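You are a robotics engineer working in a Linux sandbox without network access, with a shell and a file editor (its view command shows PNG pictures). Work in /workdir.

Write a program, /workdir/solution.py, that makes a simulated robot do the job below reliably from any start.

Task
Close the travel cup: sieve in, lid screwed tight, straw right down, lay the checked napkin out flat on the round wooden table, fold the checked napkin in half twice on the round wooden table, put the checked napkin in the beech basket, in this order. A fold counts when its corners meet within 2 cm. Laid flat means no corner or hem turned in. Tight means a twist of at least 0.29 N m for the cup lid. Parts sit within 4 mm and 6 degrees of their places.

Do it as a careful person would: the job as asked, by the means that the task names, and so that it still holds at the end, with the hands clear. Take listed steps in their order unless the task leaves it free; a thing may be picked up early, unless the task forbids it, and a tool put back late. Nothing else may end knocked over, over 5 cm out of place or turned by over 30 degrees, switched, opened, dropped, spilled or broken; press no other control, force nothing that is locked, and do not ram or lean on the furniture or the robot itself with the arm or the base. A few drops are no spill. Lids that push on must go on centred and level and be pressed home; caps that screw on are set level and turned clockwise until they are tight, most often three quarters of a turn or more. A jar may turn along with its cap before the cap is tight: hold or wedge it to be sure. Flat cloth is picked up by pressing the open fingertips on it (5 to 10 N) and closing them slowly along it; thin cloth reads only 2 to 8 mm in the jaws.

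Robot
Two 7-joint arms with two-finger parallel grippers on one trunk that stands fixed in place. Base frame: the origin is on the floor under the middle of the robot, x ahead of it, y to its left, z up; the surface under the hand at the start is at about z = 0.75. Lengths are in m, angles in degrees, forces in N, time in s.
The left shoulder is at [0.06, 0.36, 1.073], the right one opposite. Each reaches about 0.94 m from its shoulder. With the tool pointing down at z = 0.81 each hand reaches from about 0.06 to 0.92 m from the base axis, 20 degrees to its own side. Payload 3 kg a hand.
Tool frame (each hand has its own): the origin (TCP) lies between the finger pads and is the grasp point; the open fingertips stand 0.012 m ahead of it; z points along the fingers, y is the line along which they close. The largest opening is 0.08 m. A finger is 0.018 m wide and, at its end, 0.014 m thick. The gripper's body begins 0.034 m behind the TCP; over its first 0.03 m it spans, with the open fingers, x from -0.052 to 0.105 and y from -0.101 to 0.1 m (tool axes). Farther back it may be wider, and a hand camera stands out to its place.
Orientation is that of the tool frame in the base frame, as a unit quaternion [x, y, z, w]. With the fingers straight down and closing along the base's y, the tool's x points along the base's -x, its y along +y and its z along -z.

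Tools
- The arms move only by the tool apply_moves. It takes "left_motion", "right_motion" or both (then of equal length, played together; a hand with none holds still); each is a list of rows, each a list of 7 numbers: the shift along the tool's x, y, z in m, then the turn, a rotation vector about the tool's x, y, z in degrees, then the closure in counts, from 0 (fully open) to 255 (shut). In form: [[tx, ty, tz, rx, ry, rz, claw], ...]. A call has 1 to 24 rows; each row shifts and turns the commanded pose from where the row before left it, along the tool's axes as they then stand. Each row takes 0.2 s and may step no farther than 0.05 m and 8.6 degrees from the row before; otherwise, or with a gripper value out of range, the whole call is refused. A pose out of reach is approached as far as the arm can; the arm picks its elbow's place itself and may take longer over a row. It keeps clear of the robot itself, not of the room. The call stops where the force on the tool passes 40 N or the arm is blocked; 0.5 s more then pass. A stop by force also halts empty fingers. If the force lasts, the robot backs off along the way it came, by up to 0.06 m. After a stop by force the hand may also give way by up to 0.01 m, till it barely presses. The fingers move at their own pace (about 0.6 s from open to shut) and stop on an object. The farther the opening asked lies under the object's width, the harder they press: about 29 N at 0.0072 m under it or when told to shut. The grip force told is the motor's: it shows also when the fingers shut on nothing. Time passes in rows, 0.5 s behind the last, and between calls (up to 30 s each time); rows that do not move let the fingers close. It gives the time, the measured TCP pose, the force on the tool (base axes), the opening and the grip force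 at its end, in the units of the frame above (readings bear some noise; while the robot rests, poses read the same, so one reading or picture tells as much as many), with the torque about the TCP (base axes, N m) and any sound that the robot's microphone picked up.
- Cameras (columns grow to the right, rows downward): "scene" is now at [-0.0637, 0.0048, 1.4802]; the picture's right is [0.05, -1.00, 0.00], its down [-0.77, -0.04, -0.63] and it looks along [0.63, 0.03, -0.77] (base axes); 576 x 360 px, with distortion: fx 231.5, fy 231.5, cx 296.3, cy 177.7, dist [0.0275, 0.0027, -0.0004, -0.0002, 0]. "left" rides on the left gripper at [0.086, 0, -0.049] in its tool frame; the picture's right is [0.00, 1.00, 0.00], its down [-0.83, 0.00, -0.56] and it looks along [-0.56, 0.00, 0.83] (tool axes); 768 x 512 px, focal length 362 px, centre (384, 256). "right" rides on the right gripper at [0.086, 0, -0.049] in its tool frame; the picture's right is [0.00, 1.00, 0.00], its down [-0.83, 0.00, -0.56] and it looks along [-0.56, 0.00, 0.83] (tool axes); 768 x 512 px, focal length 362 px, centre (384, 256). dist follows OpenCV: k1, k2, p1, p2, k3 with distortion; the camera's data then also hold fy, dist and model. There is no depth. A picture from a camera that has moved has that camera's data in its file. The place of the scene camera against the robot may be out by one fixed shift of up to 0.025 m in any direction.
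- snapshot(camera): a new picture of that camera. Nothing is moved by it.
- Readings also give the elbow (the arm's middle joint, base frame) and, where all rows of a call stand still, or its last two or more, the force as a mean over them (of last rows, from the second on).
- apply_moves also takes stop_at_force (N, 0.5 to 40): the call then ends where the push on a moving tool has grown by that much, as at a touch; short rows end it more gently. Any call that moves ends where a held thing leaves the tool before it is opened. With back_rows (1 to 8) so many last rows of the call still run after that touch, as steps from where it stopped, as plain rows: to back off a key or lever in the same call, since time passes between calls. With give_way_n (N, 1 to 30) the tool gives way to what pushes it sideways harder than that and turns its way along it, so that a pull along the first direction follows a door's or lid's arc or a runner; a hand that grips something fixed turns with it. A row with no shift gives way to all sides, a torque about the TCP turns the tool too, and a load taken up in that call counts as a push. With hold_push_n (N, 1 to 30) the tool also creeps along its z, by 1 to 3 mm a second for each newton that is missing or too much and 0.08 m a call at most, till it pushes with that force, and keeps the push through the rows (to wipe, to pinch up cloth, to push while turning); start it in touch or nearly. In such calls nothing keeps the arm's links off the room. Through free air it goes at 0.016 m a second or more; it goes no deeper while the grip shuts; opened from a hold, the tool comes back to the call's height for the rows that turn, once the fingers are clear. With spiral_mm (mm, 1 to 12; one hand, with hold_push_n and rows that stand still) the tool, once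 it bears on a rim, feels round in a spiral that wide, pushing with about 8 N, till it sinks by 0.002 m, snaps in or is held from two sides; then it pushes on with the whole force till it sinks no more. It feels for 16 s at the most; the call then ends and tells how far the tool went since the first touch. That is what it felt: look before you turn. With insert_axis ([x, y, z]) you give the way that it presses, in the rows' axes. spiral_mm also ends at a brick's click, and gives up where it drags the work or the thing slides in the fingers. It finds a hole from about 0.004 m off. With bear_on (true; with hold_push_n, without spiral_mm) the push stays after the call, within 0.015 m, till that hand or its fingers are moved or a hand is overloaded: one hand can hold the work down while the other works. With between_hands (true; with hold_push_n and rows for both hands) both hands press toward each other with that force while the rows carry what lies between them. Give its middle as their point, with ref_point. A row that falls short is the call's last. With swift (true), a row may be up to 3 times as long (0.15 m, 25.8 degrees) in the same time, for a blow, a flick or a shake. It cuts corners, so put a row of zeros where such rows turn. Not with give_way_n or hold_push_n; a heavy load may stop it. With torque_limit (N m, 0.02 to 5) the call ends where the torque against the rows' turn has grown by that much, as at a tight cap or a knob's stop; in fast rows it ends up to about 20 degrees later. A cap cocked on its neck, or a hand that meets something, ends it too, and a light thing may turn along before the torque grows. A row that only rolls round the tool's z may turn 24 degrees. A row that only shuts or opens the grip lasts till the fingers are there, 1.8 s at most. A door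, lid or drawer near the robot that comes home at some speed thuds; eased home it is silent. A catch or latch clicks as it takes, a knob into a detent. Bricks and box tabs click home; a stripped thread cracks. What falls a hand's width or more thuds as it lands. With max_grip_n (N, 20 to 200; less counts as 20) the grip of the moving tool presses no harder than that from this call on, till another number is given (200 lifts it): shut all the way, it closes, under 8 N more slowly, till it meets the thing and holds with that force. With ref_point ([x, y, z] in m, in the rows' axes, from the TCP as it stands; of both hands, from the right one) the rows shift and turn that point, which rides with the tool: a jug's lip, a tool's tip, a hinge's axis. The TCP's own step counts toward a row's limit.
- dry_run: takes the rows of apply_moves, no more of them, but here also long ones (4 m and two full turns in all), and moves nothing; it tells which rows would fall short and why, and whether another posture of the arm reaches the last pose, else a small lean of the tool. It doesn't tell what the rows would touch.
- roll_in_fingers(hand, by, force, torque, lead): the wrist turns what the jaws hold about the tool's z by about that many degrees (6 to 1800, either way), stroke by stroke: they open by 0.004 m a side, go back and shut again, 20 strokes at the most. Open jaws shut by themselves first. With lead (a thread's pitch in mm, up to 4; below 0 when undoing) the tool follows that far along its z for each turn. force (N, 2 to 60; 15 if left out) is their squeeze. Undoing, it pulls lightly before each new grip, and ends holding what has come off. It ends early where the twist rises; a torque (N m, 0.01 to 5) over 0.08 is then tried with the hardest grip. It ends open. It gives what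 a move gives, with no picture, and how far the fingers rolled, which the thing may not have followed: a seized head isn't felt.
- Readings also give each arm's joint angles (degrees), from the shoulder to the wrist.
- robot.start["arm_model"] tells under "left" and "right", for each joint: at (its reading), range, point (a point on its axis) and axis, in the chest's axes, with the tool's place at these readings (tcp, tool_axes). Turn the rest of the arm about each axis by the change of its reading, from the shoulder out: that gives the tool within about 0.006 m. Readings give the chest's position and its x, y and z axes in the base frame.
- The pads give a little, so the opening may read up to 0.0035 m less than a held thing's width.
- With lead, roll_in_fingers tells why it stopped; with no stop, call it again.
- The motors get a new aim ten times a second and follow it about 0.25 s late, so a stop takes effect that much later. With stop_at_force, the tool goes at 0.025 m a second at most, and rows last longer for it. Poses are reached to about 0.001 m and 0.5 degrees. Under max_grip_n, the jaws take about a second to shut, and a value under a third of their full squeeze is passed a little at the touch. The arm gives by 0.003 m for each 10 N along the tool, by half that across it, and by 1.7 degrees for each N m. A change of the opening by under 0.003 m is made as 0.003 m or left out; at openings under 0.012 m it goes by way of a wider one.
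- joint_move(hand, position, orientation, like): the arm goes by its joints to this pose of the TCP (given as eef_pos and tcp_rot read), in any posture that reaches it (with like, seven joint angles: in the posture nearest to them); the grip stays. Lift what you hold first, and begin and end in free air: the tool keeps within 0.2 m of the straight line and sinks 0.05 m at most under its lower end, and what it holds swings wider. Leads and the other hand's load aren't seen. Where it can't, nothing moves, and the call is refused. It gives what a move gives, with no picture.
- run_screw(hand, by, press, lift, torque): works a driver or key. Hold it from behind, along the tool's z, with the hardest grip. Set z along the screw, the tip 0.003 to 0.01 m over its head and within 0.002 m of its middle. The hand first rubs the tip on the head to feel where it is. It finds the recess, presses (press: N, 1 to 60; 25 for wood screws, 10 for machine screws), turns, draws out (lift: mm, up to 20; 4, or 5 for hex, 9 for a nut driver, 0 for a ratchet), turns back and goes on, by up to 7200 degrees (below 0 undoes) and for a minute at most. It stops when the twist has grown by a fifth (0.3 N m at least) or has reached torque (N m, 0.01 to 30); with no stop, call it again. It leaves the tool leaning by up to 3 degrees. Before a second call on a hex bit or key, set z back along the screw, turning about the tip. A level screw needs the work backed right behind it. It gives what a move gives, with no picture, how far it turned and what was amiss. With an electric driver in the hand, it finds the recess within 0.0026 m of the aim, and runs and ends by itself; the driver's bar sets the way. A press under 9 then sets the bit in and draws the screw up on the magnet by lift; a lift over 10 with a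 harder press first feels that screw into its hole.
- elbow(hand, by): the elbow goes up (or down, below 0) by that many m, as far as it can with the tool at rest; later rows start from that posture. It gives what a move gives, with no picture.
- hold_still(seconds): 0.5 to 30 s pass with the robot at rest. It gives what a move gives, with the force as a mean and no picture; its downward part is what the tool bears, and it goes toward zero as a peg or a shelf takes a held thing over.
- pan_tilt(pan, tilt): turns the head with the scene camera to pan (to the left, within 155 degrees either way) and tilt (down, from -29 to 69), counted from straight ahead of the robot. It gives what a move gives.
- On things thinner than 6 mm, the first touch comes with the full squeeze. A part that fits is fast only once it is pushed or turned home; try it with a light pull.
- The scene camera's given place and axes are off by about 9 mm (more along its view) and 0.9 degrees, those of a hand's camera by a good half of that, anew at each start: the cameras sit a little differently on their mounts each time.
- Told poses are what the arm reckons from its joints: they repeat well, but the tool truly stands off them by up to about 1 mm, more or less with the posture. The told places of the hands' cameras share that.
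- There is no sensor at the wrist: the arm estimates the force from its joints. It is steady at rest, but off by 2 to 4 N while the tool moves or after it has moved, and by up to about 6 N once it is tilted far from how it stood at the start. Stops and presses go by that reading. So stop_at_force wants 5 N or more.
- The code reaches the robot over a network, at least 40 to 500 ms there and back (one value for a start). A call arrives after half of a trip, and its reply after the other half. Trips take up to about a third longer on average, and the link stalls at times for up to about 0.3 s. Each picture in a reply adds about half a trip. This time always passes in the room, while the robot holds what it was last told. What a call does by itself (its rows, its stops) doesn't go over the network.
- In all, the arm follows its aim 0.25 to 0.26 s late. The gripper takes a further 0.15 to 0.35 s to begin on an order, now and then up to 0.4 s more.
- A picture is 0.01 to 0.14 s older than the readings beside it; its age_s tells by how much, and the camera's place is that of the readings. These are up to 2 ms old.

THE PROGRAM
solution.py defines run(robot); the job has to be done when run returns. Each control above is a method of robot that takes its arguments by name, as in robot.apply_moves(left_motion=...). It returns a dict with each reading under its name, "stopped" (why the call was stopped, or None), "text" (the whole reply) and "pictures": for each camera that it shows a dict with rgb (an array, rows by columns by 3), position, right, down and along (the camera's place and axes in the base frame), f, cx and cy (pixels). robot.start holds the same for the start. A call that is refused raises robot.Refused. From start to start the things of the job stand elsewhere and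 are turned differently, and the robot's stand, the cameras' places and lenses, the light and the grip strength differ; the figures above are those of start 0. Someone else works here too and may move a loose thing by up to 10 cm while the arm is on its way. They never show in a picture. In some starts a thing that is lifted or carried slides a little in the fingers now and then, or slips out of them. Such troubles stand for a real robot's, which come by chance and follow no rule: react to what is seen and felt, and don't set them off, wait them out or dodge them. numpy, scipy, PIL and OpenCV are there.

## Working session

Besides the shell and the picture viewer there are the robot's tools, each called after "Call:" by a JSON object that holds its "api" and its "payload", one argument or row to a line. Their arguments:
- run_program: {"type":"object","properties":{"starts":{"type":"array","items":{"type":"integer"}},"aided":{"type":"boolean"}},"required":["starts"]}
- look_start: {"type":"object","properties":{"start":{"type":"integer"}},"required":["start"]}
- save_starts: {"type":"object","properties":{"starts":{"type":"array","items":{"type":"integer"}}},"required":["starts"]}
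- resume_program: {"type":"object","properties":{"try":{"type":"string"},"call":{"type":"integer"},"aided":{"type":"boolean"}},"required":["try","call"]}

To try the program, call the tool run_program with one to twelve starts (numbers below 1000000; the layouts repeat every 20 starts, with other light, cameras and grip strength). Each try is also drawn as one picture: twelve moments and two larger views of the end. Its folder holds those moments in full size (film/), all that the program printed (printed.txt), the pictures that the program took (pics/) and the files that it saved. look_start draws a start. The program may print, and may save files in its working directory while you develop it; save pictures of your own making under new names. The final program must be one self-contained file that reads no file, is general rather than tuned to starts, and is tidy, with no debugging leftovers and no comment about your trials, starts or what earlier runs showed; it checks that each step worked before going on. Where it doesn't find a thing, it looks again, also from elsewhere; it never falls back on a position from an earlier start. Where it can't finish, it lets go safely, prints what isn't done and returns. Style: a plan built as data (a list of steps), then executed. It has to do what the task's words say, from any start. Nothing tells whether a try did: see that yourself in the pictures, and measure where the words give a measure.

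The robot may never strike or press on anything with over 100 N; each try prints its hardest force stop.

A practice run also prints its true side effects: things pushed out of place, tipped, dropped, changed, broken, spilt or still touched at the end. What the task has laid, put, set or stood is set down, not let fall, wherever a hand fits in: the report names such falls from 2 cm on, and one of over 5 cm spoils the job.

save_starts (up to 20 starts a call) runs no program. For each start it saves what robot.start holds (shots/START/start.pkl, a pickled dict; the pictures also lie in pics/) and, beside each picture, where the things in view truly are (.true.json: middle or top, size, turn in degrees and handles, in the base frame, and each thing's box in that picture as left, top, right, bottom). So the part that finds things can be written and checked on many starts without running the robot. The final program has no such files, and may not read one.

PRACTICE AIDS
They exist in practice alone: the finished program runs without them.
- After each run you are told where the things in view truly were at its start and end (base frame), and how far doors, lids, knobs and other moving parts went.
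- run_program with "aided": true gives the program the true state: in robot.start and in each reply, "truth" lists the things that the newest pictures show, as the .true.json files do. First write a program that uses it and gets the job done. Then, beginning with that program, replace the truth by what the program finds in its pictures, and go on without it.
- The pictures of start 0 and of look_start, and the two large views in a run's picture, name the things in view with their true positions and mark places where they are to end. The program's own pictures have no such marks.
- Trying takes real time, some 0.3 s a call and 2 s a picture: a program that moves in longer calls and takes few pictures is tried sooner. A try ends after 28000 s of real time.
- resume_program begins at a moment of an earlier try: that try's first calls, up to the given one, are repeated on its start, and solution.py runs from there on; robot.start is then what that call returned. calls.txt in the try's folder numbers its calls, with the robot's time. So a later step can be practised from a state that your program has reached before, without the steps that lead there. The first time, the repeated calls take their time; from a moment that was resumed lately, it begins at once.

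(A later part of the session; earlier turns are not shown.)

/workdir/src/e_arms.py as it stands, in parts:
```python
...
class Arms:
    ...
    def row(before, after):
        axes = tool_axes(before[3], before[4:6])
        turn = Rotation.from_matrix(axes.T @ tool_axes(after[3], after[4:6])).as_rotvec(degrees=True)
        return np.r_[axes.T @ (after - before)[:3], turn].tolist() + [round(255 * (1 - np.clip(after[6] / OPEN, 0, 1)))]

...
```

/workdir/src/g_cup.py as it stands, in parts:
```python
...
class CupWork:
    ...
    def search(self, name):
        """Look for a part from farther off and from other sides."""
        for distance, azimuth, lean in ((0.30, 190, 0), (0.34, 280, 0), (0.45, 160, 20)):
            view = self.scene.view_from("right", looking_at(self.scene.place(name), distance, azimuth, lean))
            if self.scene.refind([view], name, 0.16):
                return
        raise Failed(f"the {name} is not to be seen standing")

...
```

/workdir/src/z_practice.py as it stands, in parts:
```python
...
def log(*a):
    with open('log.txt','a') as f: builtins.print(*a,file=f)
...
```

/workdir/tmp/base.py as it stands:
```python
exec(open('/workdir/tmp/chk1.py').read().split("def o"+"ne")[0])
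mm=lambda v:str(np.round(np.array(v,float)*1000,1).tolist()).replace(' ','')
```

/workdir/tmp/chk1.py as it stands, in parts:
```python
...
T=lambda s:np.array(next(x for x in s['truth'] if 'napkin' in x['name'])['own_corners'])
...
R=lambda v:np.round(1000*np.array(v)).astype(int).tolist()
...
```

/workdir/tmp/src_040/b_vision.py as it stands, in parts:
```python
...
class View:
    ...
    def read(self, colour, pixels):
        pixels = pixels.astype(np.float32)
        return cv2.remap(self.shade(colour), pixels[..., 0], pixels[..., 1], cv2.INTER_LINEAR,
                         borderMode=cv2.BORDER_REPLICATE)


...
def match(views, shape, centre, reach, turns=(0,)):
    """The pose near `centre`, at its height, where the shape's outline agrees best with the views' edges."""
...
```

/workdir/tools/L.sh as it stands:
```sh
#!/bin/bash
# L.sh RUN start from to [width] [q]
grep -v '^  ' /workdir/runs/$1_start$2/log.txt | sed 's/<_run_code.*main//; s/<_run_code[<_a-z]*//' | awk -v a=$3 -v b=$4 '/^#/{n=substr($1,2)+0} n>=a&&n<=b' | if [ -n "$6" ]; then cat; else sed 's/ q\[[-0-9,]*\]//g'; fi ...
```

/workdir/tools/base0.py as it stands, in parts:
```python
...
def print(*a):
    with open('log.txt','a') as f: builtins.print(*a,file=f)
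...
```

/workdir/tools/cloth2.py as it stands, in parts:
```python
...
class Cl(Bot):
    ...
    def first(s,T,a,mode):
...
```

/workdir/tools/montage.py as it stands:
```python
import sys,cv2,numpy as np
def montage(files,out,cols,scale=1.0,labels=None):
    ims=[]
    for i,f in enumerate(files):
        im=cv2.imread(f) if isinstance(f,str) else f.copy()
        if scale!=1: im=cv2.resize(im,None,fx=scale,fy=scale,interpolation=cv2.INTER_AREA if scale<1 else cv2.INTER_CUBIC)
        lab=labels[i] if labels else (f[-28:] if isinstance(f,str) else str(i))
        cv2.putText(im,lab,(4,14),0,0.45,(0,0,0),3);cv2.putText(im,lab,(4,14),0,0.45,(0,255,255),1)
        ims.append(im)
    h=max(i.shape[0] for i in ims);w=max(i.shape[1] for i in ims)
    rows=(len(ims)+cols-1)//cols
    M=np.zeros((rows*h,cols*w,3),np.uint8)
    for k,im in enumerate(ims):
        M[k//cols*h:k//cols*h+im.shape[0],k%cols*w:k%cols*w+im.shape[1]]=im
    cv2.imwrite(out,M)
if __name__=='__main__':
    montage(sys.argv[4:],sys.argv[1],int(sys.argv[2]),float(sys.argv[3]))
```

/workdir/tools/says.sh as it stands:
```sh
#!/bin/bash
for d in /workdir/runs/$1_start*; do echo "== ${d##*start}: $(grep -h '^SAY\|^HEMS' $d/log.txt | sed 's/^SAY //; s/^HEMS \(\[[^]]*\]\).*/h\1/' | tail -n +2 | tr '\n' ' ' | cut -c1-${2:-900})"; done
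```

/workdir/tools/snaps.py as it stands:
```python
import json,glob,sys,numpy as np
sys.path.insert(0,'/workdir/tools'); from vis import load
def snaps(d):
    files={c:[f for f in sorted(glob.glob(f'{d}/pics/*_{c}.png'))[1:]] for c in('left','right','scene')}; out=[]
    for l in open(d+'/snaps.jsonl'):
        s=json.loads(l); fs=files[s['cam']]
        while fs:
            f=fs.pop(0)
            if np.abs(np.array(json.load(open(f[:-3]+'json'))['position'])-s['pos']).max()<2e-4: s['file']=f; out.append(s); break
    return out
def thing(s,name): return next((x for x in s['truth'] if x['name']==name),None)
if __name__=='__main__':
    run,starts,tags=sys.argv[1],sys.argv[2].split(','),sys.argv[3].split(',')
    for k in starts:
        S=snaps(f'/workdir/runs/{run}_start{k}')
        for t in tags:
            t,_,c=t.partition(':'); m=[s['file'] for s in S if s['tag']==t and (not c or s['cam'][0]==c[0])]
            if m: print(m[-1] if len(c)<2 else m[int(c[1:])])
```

Call:
{"api": "run_program", "payload": {
  "starts": [100,101,104,105,107,109,110,111,112,115,116,117],
  "aided": true
}}

```text
start 100: the program ran to its end; ended at 600 s after 289 calls; force stops 5, the hardest at 40 N; side effects: none; picture: runs/041_start100/film.png
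truly, at the start (base frame, m): travel cup middle [0.611, -0.141, 0.814], turned -90.0 degrees; pip sieve middle [0.708, -0.143, 0.773], turned -90.0 degrees; drinking straw middle [0.711, -0.056, 0.849], turned -90.0 degrees; cup lid middle [0.611, -0.054, 0.774], turned -90.0 degrees; checked napkin middle [0.548, -0.379, 0.767], its own corners [[0.65, -0.32, 0.752], [0.642, -0.41, 0.751], [0.563, -0.534, 0.751], [0.457, -0.339, 0.752]], 32% lying open; round wooden table top [0.833, -0.381, 0.75], turned -90.0 degrees; beech basket inside top [0.651, -0.656, 0.755], turned -90.0 degrees; cup tray middle [0.656, -0.101, 0.772], turned -90.0 degrees
truly, at the end (base frame, m): travel cup middle [0.609, -0.144, 0.814], turned -91.0 degrees; drinking straw middle [0.609, -0.144, 0.853], turned -90.0 degrees; cup lid middle [0.609, -0.144, 0.883], turned 22.0 degrees; checked napkin middle [0.642, -0.666, 0.757], its own corners [[0.564, -0.742, 0.756], [0.574, -0.741, 0.76], [0.561, -0.734, 0.765], [0.564, -0.737, 0.756]], 27% lying open; round wooden table top [0.833, -0.381, 0.75], turned -90.0 degrees; beech basket inside top [0.651, -0.656, 0.755], turned -90.0 degrees; beech basket middle [0.651, -0.656, 0.77], turned -90.0 degrees; cup tray middle [0.656, -0.101, 0.772], turned -90.0 degrees

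start 101: the program ran to its end; ended at 678 s after 288 calls; force stops 0; side effects: none; picture: runs/041_start101/film.png
truly, at the start (base frame, m): travel cup middle [0.661, -0.041, 0.814], turned -90.0 degrees; pip sieve middle [0.758, -0.043, 0.773], turned -90.0 degrees; drinking straw middle [0.761, 0.044, 0.849], turned -90.0 degrees; cup lid middle [0.661, 0.046, 0.774], turned -90.0 degrees; checked napkin middle [0.598, -0.279, 0.767], its own corners [[0.7, -0.22, 0.752], [0.692, -0.31, 0.751], [0.613, -0.434, 0.751], [0.507, -0.239, 0.752]], 32% lying open; round wooden table top [0.883, -0.281, 0.75], turned -90.0 degrees; beech basket inside top [0.701, -0.556, 0.755], turned -90.0 degrees; cup tray middle [0.706, -0.001, 0.772], turned -90.0 degrees
truly, at the end (base frame, m): travel cup middle [0.662, -0.04, 0.814], turned -91.0 degrees; drinking straw middle [0.662, -0.04, 0.853], turned -90.0 degrees; cup lid middle [0.662, -0.04, 0.883], turned 6.0 degrees; checked napkin middle [0.688, -0.562, 0.757], its own corners [[0.609, -0.637, 0.756], [0.61, -0.639, 0.757], [0.612, -0.637, 0.758], [0.61, -0.633, 0.756]], 26% lying open; round wooden table top [0.883, -0.281, 0.75], turned -90.0 degrees; beech basket inside top [0.701, -0.556, 0.755], turned -90.0 degrees; beech basket middle [0.701, -0.556, 0.77], turned -90.0 degrees; cup tray middle [0.706, -0.001, 0.772], turned -90.0 degrees

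start 104: the program ran to its end; ended at 632 s after 316 calls; force stops 2, the hardest at 40 N; side effects: none; picture: runs/041_start104/film.png
truly, at the start (base frame, m): travel cup middle [0.611, -0.091, 0.814], turned -90.0 degrees; pip sieve middle [0.708, -0.093, 0.773], turned -90.0 degrees; drinking straw middle [0.711, -0.006, 0.849], turned -90.0 degrees; cup lid middle [0.611, -0.004, 0.774], turned -90.0 degrees; checked napkin middle [0.548, -0.329, 0.767], its own corners [[0.65, -0.27, 0.752], [0.642, -0.36, 0.751], [0.563, -0.484, 0.751], [0.457, -0.289, 0.752]], 32% lying open; round wooden table top [0.833, -0.331, 0.75], turned -90.0 degrees; beech basket inside top [0.651, -0.606, 0.755], turned -90.0 degrees; cup tray middle [0.656, -0.051, 0.772], turned -90.0 degrees
truly, at the end (base frame, m): travel cup middle [0.611, -0.092, 0.814], turned -91.0 degrees; drinking straw middle [0.611, -0.092, 0.853], turned -90.0 degrees; cup lid middle [0.611, -0.092, 0.883], turned -1.0 degrees; checked napkin middle [0.639, -0.617, 0.757], its own corners [[0.555, -0.694, 0.756], [0.565, -0.695, 0.758], [0.564, -0.689, 0.759], [0.558, -0.692, 0.756]], 26% lying open; round wooden table top [0.833, -0.331, 0.75], turned -90.0 degrees; beech basket inside top [0.651, -0.606, 0.755], turned -90.0 degrees; beech basket middle [0.651, -0.606, 0.77], turned -90.0 degrees; cup tray middle [0.656, -0.051, 0.772], turned -90.0 degrees

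start 105: the program ran to its end; ended at 632 s after 308 calls; force stops 2, the hardest at 40 N; side effects: none; picture: runs/041_start105/film.png
truly, at the start (base frame, m): travel cup middle [0.661, -0.191, 0.814], turned -90.0 degrees; pip sieve middle [0.758, -0.193, 0.773], turned -90.0 degrees; drinking straw middle [0.761, -0.106, 0.849], turned -90.0 degrees; cup lid middle [0.661, -0.104, 0.774], turned -90.0 degrees; checked napkin middle [0.598, -0.429, 0.767], its own corners [[0.7, -0.37, 0.752], [0.692, -0.46, 0.751], [0.613, -0.584, 0.751], [0.507, -0.389, 0.752]], 32% lying open; round wooden table top [0.883, -0.431, 0.75], turned -90.0 degrees; beech basket inside top [0.701, -0.706, 0.755], turned -90.0 degrees; cup tray middle [0.706, -0.151, 0.772], turned -90.0 degrees
truly, at the end (base frame, m): travel cup middle [0.66, -0.19, 0.814], turned -91.0 degrees; drinking straw middle [0.66, -0.189, 0.853], turned -90.0 degrees; cup lid middle [0.66, -0.19, 0.883], turned 6.0 degrees; checked napkin middle [0.692, -0.713, 0.757], its own corners [[0.607, -0.789, 0.757], [0.623, -0.791, 0.764], [0.622, -0.787, 0.763], [0.608, -0.786, 0.756]], 26% lying open; round wooden table top [0.883, -0.431, 0.75], turned -90.0 degrees; beech basket inside top [0.701, -0.706, 0.755], turned -90.0 degrees; beech basket middle [0.701, -0.706, 0.77], turned -90.0 degrees; cup tray middle [0.706, -0.151, 0.772], turned -90.0 degrees

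start 107: the program ran to its end; ended at 645 s after 314 calls; force stops 0; side effects: none; picture: runs/041_start107/film.png
truly, at the start (base frame, m): travel cup middle [0.661, -0.041, 0.814], turned -90.0 degrees; pip sieve middle [0.758, -0.043, 0.773], turned -90.0 degrees; drinking straw middle [0.761, 0.044, 0.849], turned -90.0 degrees; cup lid middle [0.661, 0.046, 0.774], turned -90.0 degrees; checked napkin middle [0.598, -0.279, 0.767], its own corners [[0.7, -0.22, 0.752], [0.692, -0.31, 0.751], [0.613, -0.434, 0.751], [0.507, -0.239, 0.752]], 32% lying open; round wooden table top [0.883, -0.281, 0.75], turned -90.0 degrees; beech basket inside top [0.701, -0.556, 0.755], turned -90.0 degrees; cup tray middle [0.706, -0.001, 0.772], turned -90.0 degrees
truly, at the end (base frame, m): travel cup middle [0.66, -0.042, 0.814], turned -93.0 degrees; drinking straw middle [0.66, -0.042, 0.853], turned -90.0 degrees; cup lid middle [0.66, -0.042, 0.883], turned -3.0 degrees; checked napkin middle [0.689, -0.562, 0.757], its own corners [[0.61, -0.643, 0.757], [0.615, -0.639, 0.763], [0.613, -0.635, 0.763], [0.612, -0.642, 0.756]], 26% lying open; round wooden table top [0.883, -0.281, 0.75], turned -90.0 degrees; beech basket inside top [0.701, -0.556, 0.755], turned -90.0 degrees; beech basket middle [0.701, -0.556, 0.77], turned -90.0 degrees; cup tray middle [0.706, -0.001, 0.772], turned -90.0 degrees

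start 109: the program ran to its end; ended at 655 s after 316 calls; force stops 0; side effects: none; picture: runs/041_start109/film.png
truly, at the start (base frame, m): travel cup middle [0.661, -0.091, 0.814], turned -90.0 degrees; pip sieve middle [0.758, -0.093, 0.773], turned -90.0 degrees; drinking straw middle [0.761, -0.006, 0.849], turned -90.0 degrees; cup lid middle [0.661, -0.004, 0.774], turned -90.0 degrees; checked napkin middle [0.598, -0.329, 0.767], its own corners [[0.7, -0.27, 0.752], [0.692, -0.36, 0.751], [0.613, -0.484, 0.751], [0.507, -0.289, 0.752]], 32% lying open; round wooden table top [0.883, -0.331, 0.75], turned -90.0 degrees; beech basket inside top [0.701, -0.606, 0.755], turned -90.0 degrees
truly, at the end (base frame, m): travel cup middle [0.662, -0.091, 0.814], turned -91.0 degrees; drinking straw middle [0.662, -0.091, 0.853], turned -90.0 degrees; cup lid middle [0.662, -0.091, 0.883], turned -2.0 degrees; checked napkin middle [0.705, -0.54, 0.769], its own corners [[0.639, -0.486, 0.751], [0.619, -0.687, 0.756], [0.625, -0.684, 0.757], [0.651, -0.462, 0.751]], 36% lying open; round wooden table top [0.883, -0.331, 0.75], turned -90.0 degrees; beech basket inside top [0.701, -0.606, 0.755], turned -90.0 degrees; beech basket middle [0.701, -0.606, 0.77], turned -90.0 degrees; cup tray middle [0.706, -0.051, 0.772], turned -90.0 degrees

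start 110: the program ran to its end; ended at 479 s after 207 calls; force stops 7, the hardest at 40 N; side effects: none; picture: runs/041_start110/film.png
truly, at the start (base frame, m): travel cup middle [0.511, -0.041, 0.814], turned -90.0 degrees; pip sieve middle [0.608, -0.043, 0.773], turned -90.0 degrees; drinking straw middle [0.611, 0.044, 0.849], turned -90.0 degrees; cup lid middle [0.511, 0.046, 0.774], turned -90.0 degrees; checked napkin middle [0.448, -0.279, 0.767], its own corners [[0.55, -0.22, 0.752], [0.542, -0.31, 0.751], [0.463, -0.434, 0.751], [0.357, -0.239, 0.752]], 32% lying open; round wooden table top [0.733, -0.281, 0.75], turned -90.0 degrees; beech basket inside top [0.551, -0.556, 0.755], turned -90.0 degrees; cup tray middle [0.556, -0.001, 0.772], turned -90.0 degrees
truly, at the end (base frame, m): travel cup middle [0.512, -0.04, 0.814], turned -90.0 degrees; drinking straw middle [0.512, -0.04, 0.853], turned -90.0 degrees; cup lid middle [0.512, -0.04, 0.883], turned 3.0 degrees; checked napkin middle [0.366, -0.271, 0.753], its own corners [[0.443, -0.108, 0.751], [0.451, -0.422, 0.751], [0.443, -0.436, 0.751], [0.437, -0.116, 0.751]], 49% lying open; round wooden table top [0.733, -0.281, 0.75], turned -90.0 degrees; beech basket middle [0.551, -0.556, 0.77], turned -90.0 degrees; cup tray middle [0.556, -0.001, 0.772], turned -90.0 degrees

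start 111: the program ran to its end; ended at 596 s after 304 calls; force stops 1, the hardest at 40 N; side effects: none; picture: runs/041_start111/film.png
truly, at the start (base frame, m): travel cup middle [0.611, -0.091, 0.814], turned -90.0 degrees; pip sieve middle [0.708, -0.093, 0.773], turned -90.0 degrees; drinking straw middle [0.711, -0.006, 0.849], turned -90.0 degrees; cup lid middle [0.611, -0.004, 0.774], turned -90.0 degrees; checked napkin middle [0.548, -0.329, 0.767], its own corners [[0.65, -0.27, 0.752], [0.642, -0.36, 0.751], [0.563, -0.484, 0.751], [0.457, -0.289, 0.752]], 32% lying open; round wooden table top [0.833, -0.331, 0.75], turned -90.0 degrees; beech basket inside top [0.651, -0.606, 0.755], turned -90.0 degrees; cup tray middle [0.656, -0.051, 0.772], turned -90.0 degrees
truly, at the end (base frame, m): travel cup middle [0.612, -0.091, 0.814], turned -93.0 degrees; drinking straw middle [0.611, -0.09, 0.853], turned -90.0 degrees; cup lid middle [0.612, -0.091, 0.883], turned -3.0 degrees; checked napkin middle [0.641, -0.615, 0.758], its own corners [[0.557, -0.686, 0.756], [0.563, -0.692, 0.757], [0.564, -0.687, 0.758], [0.56, -0.682, 0.756]], 26% lying open; round wooden table top [0.833, -0.331, 0.75], turned -90.0 degrees; beech basket inside top [0.651, -0.606, 0.755], turned -90.0 degrees; beech basket middle [0.651, -0.606, 0.77], turned -90.0 degrees; cup tray middle [0.656, -0.051, 0.772], turned -90.0 degrees

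start 112: the program ran to its end; ended at 612 s after 275 calls; force stops 0; side effects: none; picture: runs/041_start112/film.png
truly, at the start (base frame, m): travel cup middle [0.661, -0.091, 0.814], turned -90.0 degrees; pip sieve middle [0.758, -0.093, 0.773], turned -90.0 degrees; drinking straw middle [0.761, -0.006, 0.849], turned -90.0 degrees; cup lid middle [0.661, -0.004, 0.774], turned -90.0 degrees; checked napkin middle [0.598, -0.329, 0.767], its own corners [[0.7, -0.27, 0.752], [0.692, -0.36, 0.751], [0.613, -0.484, 0.751], [0.507, -0.289, 0.752]], 32% lying open; round wooden table top [0.883, -0.331, 0.75], turned -90.0 degrees; beech basket inside top [0.701, -0.606, 0.755], turned -90.0 degrees; cup tray middle [0.706, -0.051, 0.772], turned -90.0 degrees
truly, at the end (base frame, m): travel cup middle [0.662, -0.093, 0.814], turned -92.0 degrees; drinking straw middle [0.662, -0.093, 0.853], turned -89.0 degrees; cup lid middle [0.662, -0.093, 0.883], turned 2.0 degrees; checked napkin middle [0.694, -0.614, 0.757], its own corners [[0.607, -0.682, 0.757], [0.615, -0.686, 0.757], [0.621, -0.684, 0.759], [0.611, -0.682, 0.756]], 26% lying open; round wooden table top [0.883, -0.331, 0.75], turned -90.0 degrees; beech basket inside top [0.701, -0.606, 0.755], turned -90.0 degrees; beech basket middle [0.701, -0.606, 0.77], turned -90.0 degrees; cup tray middle [0.706, -0.051, 0.772], turned -90.0 degrees

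start 115: the program ran to its end; ended at 673 s after 355 calls; force stops 0; side effects: none; picture: runs/041_start115/film.png
truly, at the start (base frame, m): travel cup middle [0.711, -0.141, 0.814], turned -90.0 degrees; pip sieve middle [0.808, -0.143, 0.773], turned -90.0 degrees; drinking straw middle [0.811, -0.056, 0.849], turned -90.0 degrees; cup lid middle [0.711, -0.054, 0.774], turned -90.0 degrees; checked napkin middle [0.648, -0.379, 0.767], its own corners [[0.75, -0.32, 0.752], [0.742, -0.41, 0.751], [0.663, -0.534, 0.751], [0.557, -0.339, 0.752]], 32% lying open; round wooden table top [0.933, -0.381, 0.75], turned -90.0 degrees; beech basket inside top [0.751, -0.656, 0.755], turned -90.0 degrees; blue striped towel middle [0.505, 0.299, 0.619], its own corners [[0.395, 0.35, 0.601], [0.428, 0.234, 0.601], [0.59, 0.3, 0.638], [0.619, 0.356, 0.603]], 25% lying open
truly, at the end (base frame, m): travel cup middle [0.712, -0.142, 0.814], turned -92.0 degrees; drinking straw middle [0.711, -0.141, 0.853], turned -91.0 degrees; cup lid middle [0.712, -0.142, 0.883], turned 1.0 degrees; checked napkin middle [0.762, -0.595, 0.768], its own corners [[0.785, -0.461, 0.754], [0.677, -0.742, 0.767], [0.723, -0.755, 0.769], [0.847, -0.472, 0.753]], 32% lying open; round wooden table top [0.933, -0.381, 0.75], turned -90.0 degrees; beech basket inside top [0.751, -0.656, 0.755], turned -90.0 degrees; beech basket middle [0.751, -0.656, 0.77], turned -90.0 degrees; cup tray middle [0.756, -0.102, 0.772], turned -90.0 degrees

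start 116: the program ran to its end; ended at 646 s after 287 calls; force stops 1, the hardest at 41 N; side effects: none; picture: runs/041_start116/film.png
truly, at the start (base frame, m): travel cup middle [0.611, -0.141, 0.814], turned -90.0 degrees; pip sieve middle [0.708, -0.143, 0.773], turned -90.0 degrees; drinking straw middle [0.711, -0.056, 0.849], turned -90.0 degrees; cup lid middle [0.611, -0.054, 0.774], turned -90.0 degrees; checked napkin middle [0.548, -0.379, 0.767], its own corners [[0.65, -0.32, 0.752], [0.642, -0.41, 0.751], [0.563, -0.534, 0.751], [0.457, -0.339, 0.752]], 32% lying open; round wooden table top [0.833, -0.381, 0.75], turned -90.0 degrees; beech basket inside top [0.651, -0.656, 0.755], turned -90.0 degrees; cup tray middle [0.656, -0.101, 0.772], turned -90.0 degrees
truly, at the end (base frame, m): travel cup middle [0.609, -0.143, 0.814], turned -91.0 degrees; drinking straw middle [0.609, -0.142, 0.853], turned -90.0 degrees; cup lid middle [0.609, -0.143, 0.883], turned -1.0 degrees; checked napkin middle [0.644, -0.663, 0.758], its own corners [[0.554, -0.719, 0.757], [0.561, -0.74, 0.762], [0.562, -0.737, 0.762], [0.555, -0.718, 0.756]], 27% lying open; round wooden table top [0.833, -0.381, 0.75], turned -90.0 degrees; beech basket inside top [0.651, -0.656, 0.755], turned -90.0 degrees; beech basket middle [0.651, -0.656, 0.77], turned -90.0 degrees; cup tray middle [0.656, -0.101, 0.772], turned -90.0 degrees

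start 117: the program ran to its end; ended at 701 s after 316 calls; force stops 0; side effects: none; picture: runs/041_start117/film.png
truly, at the start (base frame, m): travel cup middle [0.661, -0.091, 0.814], turned -90.0 degrees; pip sieve middle [0.758, -0.093, 0.773], turned -90.0 degrees; drinking straw middle [0.761, -0.006, 0.849], turned -90.0 degrees; cup lid middle [0.661, -0.004, 0.774], turned -90.0 degrees; checked napkin middle [0.598, -0.329, 0.767], its own corners [[0.7, -0.27, 0.752], [0.692, -0.36, 0.751], [0.613, -0.484, 0.751], [0.507, -0.289, 0.752]], 32% lying open; round wooden table top [0.883, -0.331, 0.75], turned -90.0 degrees; beech basket inside top [0.701, -0.606, 0.755], turned -90.0 degrees; cup tray middle [0.706, -0.051, 0.772], turned -90.0 degrees
truly, at the end (base frame, m): travel cup middle [0.661, -0.095, 0.814], turned -90.0 degrees; drinking straw middle [0.661, -0.095, 0.853], turned -90.0 degrees; cup lid middle [0.661, -0.095, 0.883], turned 16.0 degrees; checked napkin middle [0.696, -0.611, 0.757], its own corners [[0.61, -0.688, 0.757], [0.622, -0.688, 0.758], [0.626, -0.686, 0.759], [0.614, -0.685, 0.756]], 27% lying open; round wooden table top [0.883, -0.331, 0.75], turned -90.0 degrees; beech basket inside top [0.701, -0.606, 0.755], turned -90.0 degrees; beech basket middle [0.701, -0.606, 0.77], turned -90.0 degrees; cup tray middle [0.706, -0.051, 0.772], turned -90.0 degrees
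```

```bash
cd /workdir; sed -i 's/\^SAY\\|\^HEMS/^SAY\\|^HEMS\\|^SIDES/; s/s\/^SAY \/\/;/s\/^SAY \/\/; s\/^SIDES \/S\/;/' tools/says.sh; tools/says.sh 041 700
```

```text
== 100: Could not put the sieve in: a move was stopped: stopped in row 5 (right hand): the held thing left the tool twist 0.51 undone 0 t 259 FLAT 0.98 [563,-368] h[0,1] h[0,5] h[0,1] h[0,4] F1 [[-4,-10],[-12,-7]] S[170,338,169,336] 50 h[4,-1] h[3,-1] F2 19 [9,-3,0],[7,12,2],[5,-6,8] 0.763 [579,-429] S[169,172,170,172] 25 h[5,2] IN 16 [0,-5,0],[10,-4,4],[-3,3,9] 0.768 [564,-737] S[163,168,169,173] 25 undone 0 t 600 
== 101: twist 0.55 Could not put the straw right down: the straw has moved undone 0 t 313 FLAT 0.96 [606,-268] h[1,2] h[2,9] h[0,2] h[3,9] F1 [[-6,-8],[-7,-7]] S[170,342,169,333] 50 h[3,4] h[3,4] F2 11 [6,-5,0],[10,-5,1],[10,0,2] 0.767 [650,-320] S[167,170,171,172] 25 h[4,2] IN 6 [-1,-4,0],[0,-6,1],[2,-4,2] 0.768 [610,-633] S[163,172,169,172] 25 undone 0 t 678 
== 104: twist 0.51 undone 0 t 315 FLAT 0.97 [556,-318] h[0,1] h[-1,6] h[-1,1] h[0,7] F1 [[-6,-6],[-4,-6]] S[169,339,169,334] 50 h[7,6] h[7,7] F2 8 [4,-6,0],[6,0,1],[2,2,2] 0.762 [597,-376] S[169,172,169,168] 25 h[6,10] IN 11 [-3,-2,0],[7,-3,2],[6,3,3] 0.769 [558,-692] S[169,168,168,167] 25 undone 0 t 632 
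== 105: twist 0.51 undone 0 t 263 FLAT 0.97 [594,-419] h[1,2] h[0,8] h[1,2] h[0,8] F1 [[-6,-8],[-5,-8]] S[173,343,171,336] 50 h[5,14] h[6,13] h[6,13] F2 20 [8,-2,0],[12,15,4],[9,12,4] 0.764 [624,-419] S[180,176,170,170] 25 h[2,16] IN 18 [-1,-3,1],[15,-5,8],[14,-1,7] 0.768 [608,-786] S[178,168,169,166] 25 undone 0 t 632 
== 107: twist 0.61 undone 0 t 306 FLAT 0.99 [603,-267] h[1,2] h[0,7] h[1,1] h[0,7] F1 [[-6,-5],[-3,-8]] S[175,343,173,333] 50 h[7,3] h[6,3] F2 9 [4,-6,0],[1,-3,7],[-2,-4,6] 0.761 [666,-331] S[168,171,170,170] 25 h[5,4] IN 10 [-2,-1,1],[3,3,7],[1,7,7] 0.769 [612,-642] S[165,167,170,167] 25 undone 0 t 644 
== 109: twist 0.59 undone 0 t 307 FLAT 0.96 [601,-318] h[1,-2] h[0,8] h[2,-2] h[3,8] F1 [[-8,-7],[-5,-5]] S[172,341,169,335] 50 h[5,5] h[5,5] F2 40 [6,-8,0],[40,4,0],[33,10,1] 0.763 [646,-386] S[167,189,173,179] 28 h[4,3] IN 227 [-12,-24,0],[-32,-225,5],[-26,-222,6] 0.814 [651,-462] S[167,300,144,268] 37 CHECK SAYS NO undone 0 t 654 
== 110: twist 0.55 undone 0 t 274 FLAT 0.98 [460,-268] h[1,1] h[1,8] h[1,1] h[2,9] F1 [[-8,-11],[-7,-7]] S[170,342,169,337] 50 Could not fold the napkin twice: the fingers keep catching on the cloth undone 2 t 479 
== 111: twist 0.58 undone 0 t 280 FLAT 0.98 [562,-315] h[1,-1] h[0,8] h[0,-1] h[2,8] F1 [[-8,-8],[-6,-8]] S[171,341,169,335] 50 h[4,7] h[4,7] F2 16 [5,-9,0],[15,-5,2],[12,-4,3] 0.768 [583,-379] S[169,177,172,174] 25 h[2,9] IN 10 [-3,-4,0],[3,-10,1],[4,-5,2] 0.771 [560,-682] S[170,173,171,173] 25 undone 0 t 596 
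== 112: twist 0.67 undone 0 t 266 FLAT 0.98 [606,-317] h[1,1] h[0,9] h[0,0] h[0,9] F1 [[-6,-6],[-4,-9]] S[172,342,170,336] 50 h[5,11] h[5,11] F2 14 [3,-5,0],[9,0,1],[8,8,2] 0.765 [661,-378] S[170,174,171,169] 25 h[0,13] IN 14 [-4,0,1],[4,-4,1],[10,-2,3] 0.766 [611,-682] S[168,169,171,166] 25 undone 0 t 612 
== 115: Could not put the sieve in: the sieve has moved twist 0.67 undone 0 t 333 FLAT 0.96 [642,-367] h[1,2] h[3,12] h[0,-2] h[2,11] F1 [[-3,-8],[-6,-9]] S[172,346,169,331] 50 h[4,1] h[4,1] F2 33 [2,-7,1],[31,9,0],[26,6,0] 0.763 [662,-387] S[168,185,171,176] 26 Could not put the napkin in the basket: the top layer's corner is not to be seen undone 1 t 673 
== 116: twist 0.74 undone 0 t 265 FLAT 0.96 [558,-370] h[2,2] h[1,11] h[2,1] h[1,10] F1 [[-6,-7],[-5,-7]] S[172,344,171,334] 50 h[4,4] h[4,4] F2 27 [5,-6,0],[27,3,3],[26,3,3] 0.765 [613,-418] S[168,179,172,176] 25 h[5,12] IN 24 [-1,-1,1],[6,-22,6],[7,-19,6] 0.775 [555,-718] S[167,176,172,173] 25 undone 0 t 645 
== 117: Could not put the sieve in: the sieve has moved twist 0.53 undone 0 t 335 FLAT 0.99 [603,-317] h[1,1] h[2,9] h[1,2] h[0,7] F1 [[-8,-4],[-5,-7]] S[174,340,171,336] 50 h[6,16] h[5,11] h[5,11] F2 14 [4,-7,0],[10,2,1],[10,5,2] 0.765 [643,-375] S[174,174,172,171] 25 h[2,16] IN 16 [-4,-3,1],[8,-3,2],[12,-1,3] 0.768 [614,-685] S[174,169,169,166] 25 undone 0 t 700 
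```

```bash
cd /workdir; for k in 109 115 116 112; do echo "--- $k"; n=$(grep "STEP fold the napkin twice" runs/041_start$k/log.txt | awk '{print $NF}'); tools/L.sh 041 $k $((n+8)) $((n+45)) 220 | grep -v "travel<\|land<\|lift_off\|set_elbow\|PIC left" | sed 's/ T-\?[0-9.]* / /g; s/<fold_twice[^ ]*//; s/ g[0-9]* / /g' | grep -v "unroll" | cut -c1-150; done
```

```text
--- 109
#233 PIC right look [[772,-376,752],[441,-387,751],[436,-383,751],[764,-368,752]] 0.5 0.764
#240 t490 take_up<scoop<take_end l[496,-235,763] F[-5,-1,22] w0.0036 r[505,-370,764] F[-5,0,23] w0.0133 
#241 t491 take_up<scoop<take_end l[496,-231,771] F[1,1,1] w0.0034 r[506,-370,776] F[0,1,1] w0.0131 
#242 t494 take_up<scoop<take_end r[505,-371,778] F[1,0,0] w0.004 
#243 t496 take_end l[380,-236,778] F[1,1,0] w0.0034 r[389,-376,778] F[1,3,0] w0.004 
#244 t501 carry_over l[555,-231,796] F[3,0,0] w0.0034 r[562,-371,796] F[-1,1,2] w0.004 
#246 PIC right see_far_corners<carry_over [[639,-403,752],[562,-384,785],[560,-378,769],[634,-394,752]] 0.25 0.819
#247 t503 carry_over l[579,-242,769] F[-2,-1,0] w0.0034 r[575,-382,772] F[0,-1,9] w0.0044 
#248 t505 carry_over l[580,-244,766] F[-2,0,7] w0.0034 r[575,-382,772] F[-1,-1,6] w0.0044 
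#250 PIC right see_far_corners<lay_flap [[642,-401,753],[574,-395,761],[570,-385,753],[637,-393,753]] 0.24 0.795
#251 t508 lay_flap l[595,-242,766] F[0,-2,1] w0.0034 r[598,-382,772] F[1,1,6] w0.0042 
#252 t510 lay_flap l[595,-243,765] F[0,1,6] w0.0034 r[598,-382,772] F[1,1,6] w0.0042 
#254 PIC right see_far_corners<lay_flap [[650,-398,752],[598,-394,761],[594,-384,753],[645,-390,752]] 0.24 0.795
#255 t513 lay_flap l[595,-244,768] F[1,-1,1] w0.0034 r[604,-382,772] F[1,1,8] w0.0042 
#256 t514 lay_flap l[596,-244,765] F[0,2,6] w0.0034 r[604,-382,772] F[-1,0,6] w0.0042 
#257 t516 lay_flap l[614,-244,767] F[-1,0,4] w0.0401 r[623,-383,767] F[1,1,6] w0.0401 
#258 t518 lay_flap l[615,-244,825] F[1,2,0] w0.0399 r[623,-383,825] F[0,1,0] w0.0403 
--- 115
#273 PIC right look [[819,-376,751],[489,-385,752],[480,-380,753],[811,-373,751]] 0.51 0.765
#280 t516 take_up<scoop<take_end l[545,-233,764] F[-7,1,22] w0.005 r[549,-367,764] F[-5,-2,23] w0.0086 
#281 t517 take_up<scoop<take_end l[545,-228,769] F[0,0,-2] w0.0044 r[549,-368,775] F[1,0,-1] w0.0082 
#282 t525 take_up<scoop<take_end r[549,-369,778] F[0,1,-1] w0.004 
#283 t528 take_end l[382,-234,779] F[1,1,0] w0.0044 r[386,-374,779] F[2,1,0] w0.0034 
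#284 t532 carry_over l[552,-233,797] F[-1,0,0] w0.0044 r[562,-372,796] F[0,0,-1] w0.0034 
#286 PIC right see_far_corners<carry_over [[640,-404,751],[561,-384,796],[561,-379,790],[640,-395,751]] 0.25 0.81
#287 t534 carry_over l[578,-243,770] F[0,0,0] w0.0044 r[573,-383,769] F[0,0,0] w0.0034 
#288 t535 carry_over l[578,-245,766] F[-1,1,6] w0.0044 r[573,-383,767] F[-1,-1,6] w0.0034 
#290 PIC right see_far_corners<lay_flap [[641,-402,751],[571,-395,767],[572,-390,762],[640,-393,751]] 0.24 0.781
#291 t538 lay_flap l[592,-245,768] F[-1,0,0] w0.0044 r[595,-385,769] F[2,-1,2] w0.0034 
#292 t539 lay_flap l[593,-247,766] F[-3,2,6] w0.0044 r[595,-385,767] F[1,-1,5] w0.0034 
#294 PIC right see_far_corners<lay_flap [[652,-400,751],[593,-397,767],[594,-392,762],[649,-392,751]] 0.23 0.781
#295 t542 lay_flap l[598,-246,768] F[-2,0,1] w0.0044 r[609,-385,770] F[1,0,2] w0.0034 
#296 t543 lay_flap l[599,-247,766] F[-2,1,6] w0.0044 r[609,-386,767] F[0,-1,5] w0.0034 
#297 t545 lay_flap l[617,-247,768] F[-3,1,8] w0.0399 r[628,-386,768] F[-1,-2,6] w0.0397 
#298 t547 lay_flap l[618,-247,823] F[0,0,-2] w0.0399 r[629,-386,825] F[1,0,-2] w0.0397 
--- 116
#209 PIC right look [[767,-427,751],[436,-436,751],[428,-432,751],[760,-421,751]] 0.5 0.765
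#216 t483 take_up<scoop<take_end l[497,-283,764] F[-2,0,22] w0.0049 r[485,-419,764] F[-5,0,23] w0.0041 
#217 t485 take_up<scoop<take_end l[497,-279,768] F[1,0,-1] w0.0029 r[485,-420,774] F[1,1,-2] w0.0026 
#218 t490 take_end l[325,-286,778] F[0,0,-2] w0.0029 r[314,-425,779] F[2,1,-2] w0.0026 
#219 t495 carry_over l[496,-280,796] F[0,0,-1] w0.0029 r[500,-420,796] F[1,0,-2] w0.0026 
#221 PIC right see_far_corners<carry_over [[595,-431,751],[499,-430,797],[500,-428,782],[592,-425,751]] 0.27 0.817
#222 t498 carry_over l[534,-270,770] F[1,0,-2] w0.0029 r[528,-410,770] F[0,1,2] w0.0026 
#223 t499 carry_over l[536,-272,765] F[1,2,8] w0.0029 r[528,-411,769] F[0,0,5] w0.0026 
#225 PIC right see_far_corners<lay_flap [[610,-426,751],[527,-420,770],[528,-419,755],[606,-419,751]] 0.26 0.786
#226 t503 lay_flap l[557,-268,766] F[3,0,1] w0.0029 r[558,-408,770] F[0,0,4] w0.0026 
#227 t504 lay_flap l[557,-268,766] F[2,1,5] w0.0029 r[558,-408,770] F[-1,0,5] w0.0026 
#229 PIC right see_far_corners<lay_flap [[618,-423,751],[557,-417,771],[558,-416,756],[614,-417,751]] 0.24 0.786
#230 t507 lay_flap l[576,-269,767] F[1,0,5] w0.0403 r[578,-408,768] F[-2,0,6] w0.0397 
#231 t509 lay_flap l[576,-269,823] F[0,1,-2] w0.0403 r[578,-409,824] F[3,0,-2] w0.0397 
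--- 112
#197 PIC right look [[770,-377,751],[440,-387,751],[431,-384,751],[765,-371,751]] 0.51 0.765
#204 t455 take_up<scoop<take_end l[482,-235,763] F[-6,3,22] w0.0131 r[502,-371,764] F[-5,0,23] w0.0051 
#205 t456 take_up<scoop<take_end l[482,-231,772] F[0,1,0] w0.0045 r[502,-371,776] F[-1,1,-2] w0.0038 
#206 t458 take_end l[371,-235,778] F[1,1,1] w0.0045 r[391,-374,778] F[0,0,0] w0.0038 
#207 t463 carry_over l[558,-228,796] F[0,1,2] w0.0045 r[564,-368,796] F[0,2,-1] w0.0038 
#209 PIC right see_far_corners<carry_over [[657,-387,751],[564,-379,784],[564,-374,782],[654,-381,751]] 0.26 0.816
#210 t466 carry_over l[588,-230,770] F[0,3,2] w0.0045 r[588,-370,769] F[0,2,-1] w0.0038 
#211 t468 carry_over l[588,-230,766] F[0,2,3] w0.0048 r[589,-370,766] F[-1,0,6] w0.0038 
#213 PIC right see_far_corners<lay_flap [[660,-385,751],[589,-380,754],[589,-376,753],[657,-379,751]] 0.26 0.786
#214 t471 lay_flap l[603,-224,770] F[0,1,1] w0.0045 r[595,-364,768] F[0,1,1] w0.0038 
#215 t473 lay_flap l[603,-224,766] F[0,2,5] w0.0045 r[596,-364,766] F[0,0,5] w0.0038 
#217 PIC right see_far_corners<lay_flap [[660,-385,751],[595,-375,754],[596,-370,754],[657,-379,751]] 0.26 0.786
#218 t476 lay_flap l[622,-224,766] F[-3,2,5] w0.0397 r[614,-364,767] F[-2,0,5] w0.0406 
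#219 t478 lay_flap l[623,-224,826] F[-1,2,1] w0.0397 r[615,-364,826] F[-1,1,0] w0.0403 
```

```bash
cd /workdir; cat > tmp/flap2.py <<'E'
exec(open('/workdir/tmp/base.py').read())
def one(d):
    S=snaps(d); idx=[i for i,s in enumerate(S) if 'see_far_corners<lay_flap' in s['tag'] and s['cam']=='right']
    if not idx: return ''
    nxt=next((s for s in S[idx[-1]:] if 'packet' in s['tag']),None)
    if nxt is None: return ''
    L=open(d+'/log.txt').read().split('\n'); O=np.r_[SH[int(d.split('start')[1])%20],0]
    rel=[l for l in L if re.match(r'#\d+ t\d+ lay_flap',l) and 'w0.00' in l]
    last=S[idx[-1]]; gx=np.array(last['right_eef_pos'])[0]
    if rel and int(rel[-1].split()[0][1:])>last['call']: gx=int(re.search(r' r\[(\d+)',rel[-1])[1])/1000+O[0]
    t0=T(last); t1=T(nxt); first=S[idx[0]]
    pre=[s for s in S[:idx[0]] if 'look' in s['tag']][-1]; tp=T(pre)
    tk=[l for l in L if 'take_up' in l and ('scoop<take_end' in l or 'scoop<fold_twice' in l or 'tk<scoop' in l) and int(l.split()[0][1:])>pre['call']]
    ws=[re.findall(r'w(0\.\d+)',l) for l in tk]
    gz=first['right_eef_pos'][2]
    return f"{d[-12:]} flapB,C {R([t1[1][0]-gx,t1[2][0]-gx])} slideD {R(t1[3][0]-t0[3][0])} B-D {R((t1[1]-t1[3])[:2])} z{R(gz)} zl{R(first['left_eef_pos'][2])} Bz{R(T(first)[1:3,2])} Bx{R(T(first)[1:3,0]-first['right_eef_pos'][0])} w {' '.join('/'.join(str(round(float(x)*1000)) for x in w) for w in ws)}"
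SH={**dict.fromkeys((0,2,3,6,8,14,16),(0,0)),1:(.05,.1),7:(.05,.1),4:(0,.05),11:(0,.05),5:(.05,-.05),**dict.fromkeys((9,12,13,17,18,19),(.05,.05)),10:(-.1,.1),15:(.1,0)}
if __name__=='__main__':
    with Pool(2) as p: print('\n'.join(x for x in p.map(one,sorted(sum([glob.glob(f'/workdir/runs/{r}_start*') for r in sys.argv[1:]],[]))) if x))
E
python3 tmp/flap2.py 039 040 041
```

```text
s/039_start1 flapB,C [53, 48] slideD -5 B-D [-1, -6] z767 zl766 Bz[768, 765] Bx[0, 0] w 6/6 3/3
/039_start14 flapB,C [75, 65] slideD 4 B-D [15, 13] z767 zl766 Bz[756, 770] Bx[-21, -1] w 3/4 3/3
/039_start15 flapB,C [61, 61] slideD -5 B-D [6, -18] z766 zl768 Bz[756, 754] Bx[-2, 0] w 12/6 3/4
s/039_start2 flapB,C [54, 52] slideD 3 B-D [0, -8] z766 zl765 Bz[761, 755] Bx[0, 1] w 65/74 4/4 3/3
s/039_start3 flapB,C [50, 46] slideD -3 B-D [1, -3] z766 zl766 Bz[760, 756] Bx[0, 0] w 4/5 3/3
s/039_start4 flapB,C [73, 70] slideD 6 B-D [6, -20] z766 zl765 Bz[754, 753] Bx[-1, 0] w 7/6 4/5
s/039_start5 flapB,C [61, 58] slideD 5 B-D [-6, -5] z769 zl765 Bz[756, 756] Bx[1, 1] w 3/7 3/3
s/039_start6 flapB,C [59, 59] slideD -7 B-D [4, -14] z766 zl766 Bz[755, 754] Bx[-1, -1] w 7/6 4/5
s/039_start8 flapB,C [70, 56] slideD 1 B-D [-4, -9] z767 zl765 Bz[772, 771] Bx[-1, -1] w 6/7 4/3
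s/039_start9 flapB,C [65, 63] slideD 0 B-D [-2, -4] z770 zl765 Bz[771, 764] Bx[0, 1] w 12/13 3/3
s/040_start0 flapB,C [69, 51] slideD 1 B-D [20, -25] z766 zl766 Bz[756, 755] Bx[2, 1] w 4/7 4/4
s/040_start1 flapB,C [60, 40] slideD 7 B-D [-27, -48] z772 zl766 Bz[762, 760] Bx[0, 1] w 10/12 3/2
/040_start15 flapB,C [44, 50] slideD -3 B-D [-15, -10] z769 zl767 Bz[769, 756] Bx[0, 0] w 5/5 3/3
s/040_start2 flapB,C [45, 42] slideD -5 B-D [5, 1] z766 zl765 Bz[766, 753] Bx[0, 1] w 5/6 3/3
s/040_start3 flapB,C [107, 83] slideD 0 B-D [49, 56] z766 zl765 Bz[772, 765] Bx[-52, -1] w 3/5 2/2
s/040_start4 flapB,C [66, 61] slideD -3 B-D [7, 2] z766 zl765 Bz[760, 764] Bx[-1, -1] w 6/4 4/3
s/040_start5 flapB,C [55, 47] slideD 3 B-D [6, 3] z767 zl765 Bz[766, 767] Bx[0, -2] w 4/4 3/3
041_start100 flapB,C [58, 56] slideD -9 B-D [7, 12] z767 zl766 Bz[765, 766] Bx[0, -1] w 5/4 3/3
041_start101 flapB,C [71, 71] slideD 1 B-D [10, -5] z767 zl765 Bz[760, 756] Bx[0, 1] w 5/4 3/3
041_start104 flapB,C [74, 70] slideD 5 B-D [6, 0] z766 zl766 Bz[754, 754] Bx[0, 1] w 5/4 3/3
041_start105 flapB,C [82, 79] slideD -1 B-D [12, 15] z769 zl766 Bz[768, 767] Bx[1, 1] w 4/3 3/2
041_start107 flapB,C [-2, -5] slideD 2 B-D [1, -3] z766 zl766 Bz[765, 759] Bx[-1, 0] w 8/12 3/3
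041_start109 flapB,C [32, 25] slideD 1 B-D [40, 4] z772 zl766 Bz[761, 753] Bx[-1, -5] w 4/13 3/13 4
041_start111 flapB,C [66, 63] slideD -2 B-D [15, -5] z767 zl765 Bz[763, 754] Bx[-2, -1] w 4/6 3/4
041_start112 flapB,C [74, 73] slideD 4 B-D [9, 0] z766 zl766 Bz[754, 753] Bx[0, 0] w 13/5 4/4
041_start115 flapB,C [-16, -21] slideD 13 B-D [31, 9] z767 zl766 Bz[767, 762] Bx[-2, -1] w 5/9 4/8 4
041_start116 flapB,C [82, 81] slideD -1 B-D [27, 3] z769 zl765 Bz[770, 755] Bx[-1, 0] w 5/4 3/3
041_start117 flapB,C [72, 70] slideD -1 B-D [10, 2] z766 zl765 Bz[756, 753] Bx[0, 0] w 4/5 4/4
```

```bash
cd /workdir; cat tools/pics.py | head -30
```

```text
import sys,subprocess; sys.path.insert(0,'/workdir/tools')
from snaps import snaps
# pics.py RUN cols scale start:call,call ...
run,cols,scale=sys.argv[1:4]; fs=[]
for a in sys.argv[4:]:
    k,c=a.split(':'); S=snaps(f'/workdir/runs/{run}_start{k}')
    for x in c.split(','):
        if x.isdigit(): fs+=[s['file'] for s in S if s['call']==int(x)]
        else:
            t,_,i=x.partition('@'); m=[s['file'] for s in S if t in s['tag']]
            fs+=m if not i else [m[int(i)]] if -len(m)<=int(i)<len(m) else []
subprocess.run(['python3','/workdir/tools/montage.py','/workdir/tmp/m.png',cols,scale]+fs)
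```

```bash
cd /workdir; cat > tmp/fl3.py <<'E'
exec(open('/workdir/tmp/base.py').read())
ims=[]
for d,lab in (('041_start109',82),('041_start115',84),('041_start116',82),('041_start105',82),('040_start2',45),('039_start3',50),('040_start15',44),('039_start1',53)):
    S=snaps('/workdir/runs/'+d); row=[]
    for tag in sys.argv[1:]:
        s=[s for s in S if 'see_far_corners<'+tag in s['tag'] and s['cam']=='right'][0]
        im=cv2.imread(s['file']); cv2.putText(im,f'{d} {lab}',(10,30),0,1,(255,255,255),2); row.append(cv2.resize(im,None,fx=.52,fy=.52,interpolation=cv2.INTER_AREA))
    ims.append(np.vstack(row))
cv2.imwrite('/workdir/tmp/m.png',np.vstack([np.hstack(ims[:4]),np.hstack(ims[4:])]))
E
python3 tmp/fl3.py carry_over lay_flap
```

```text
(no output)
```

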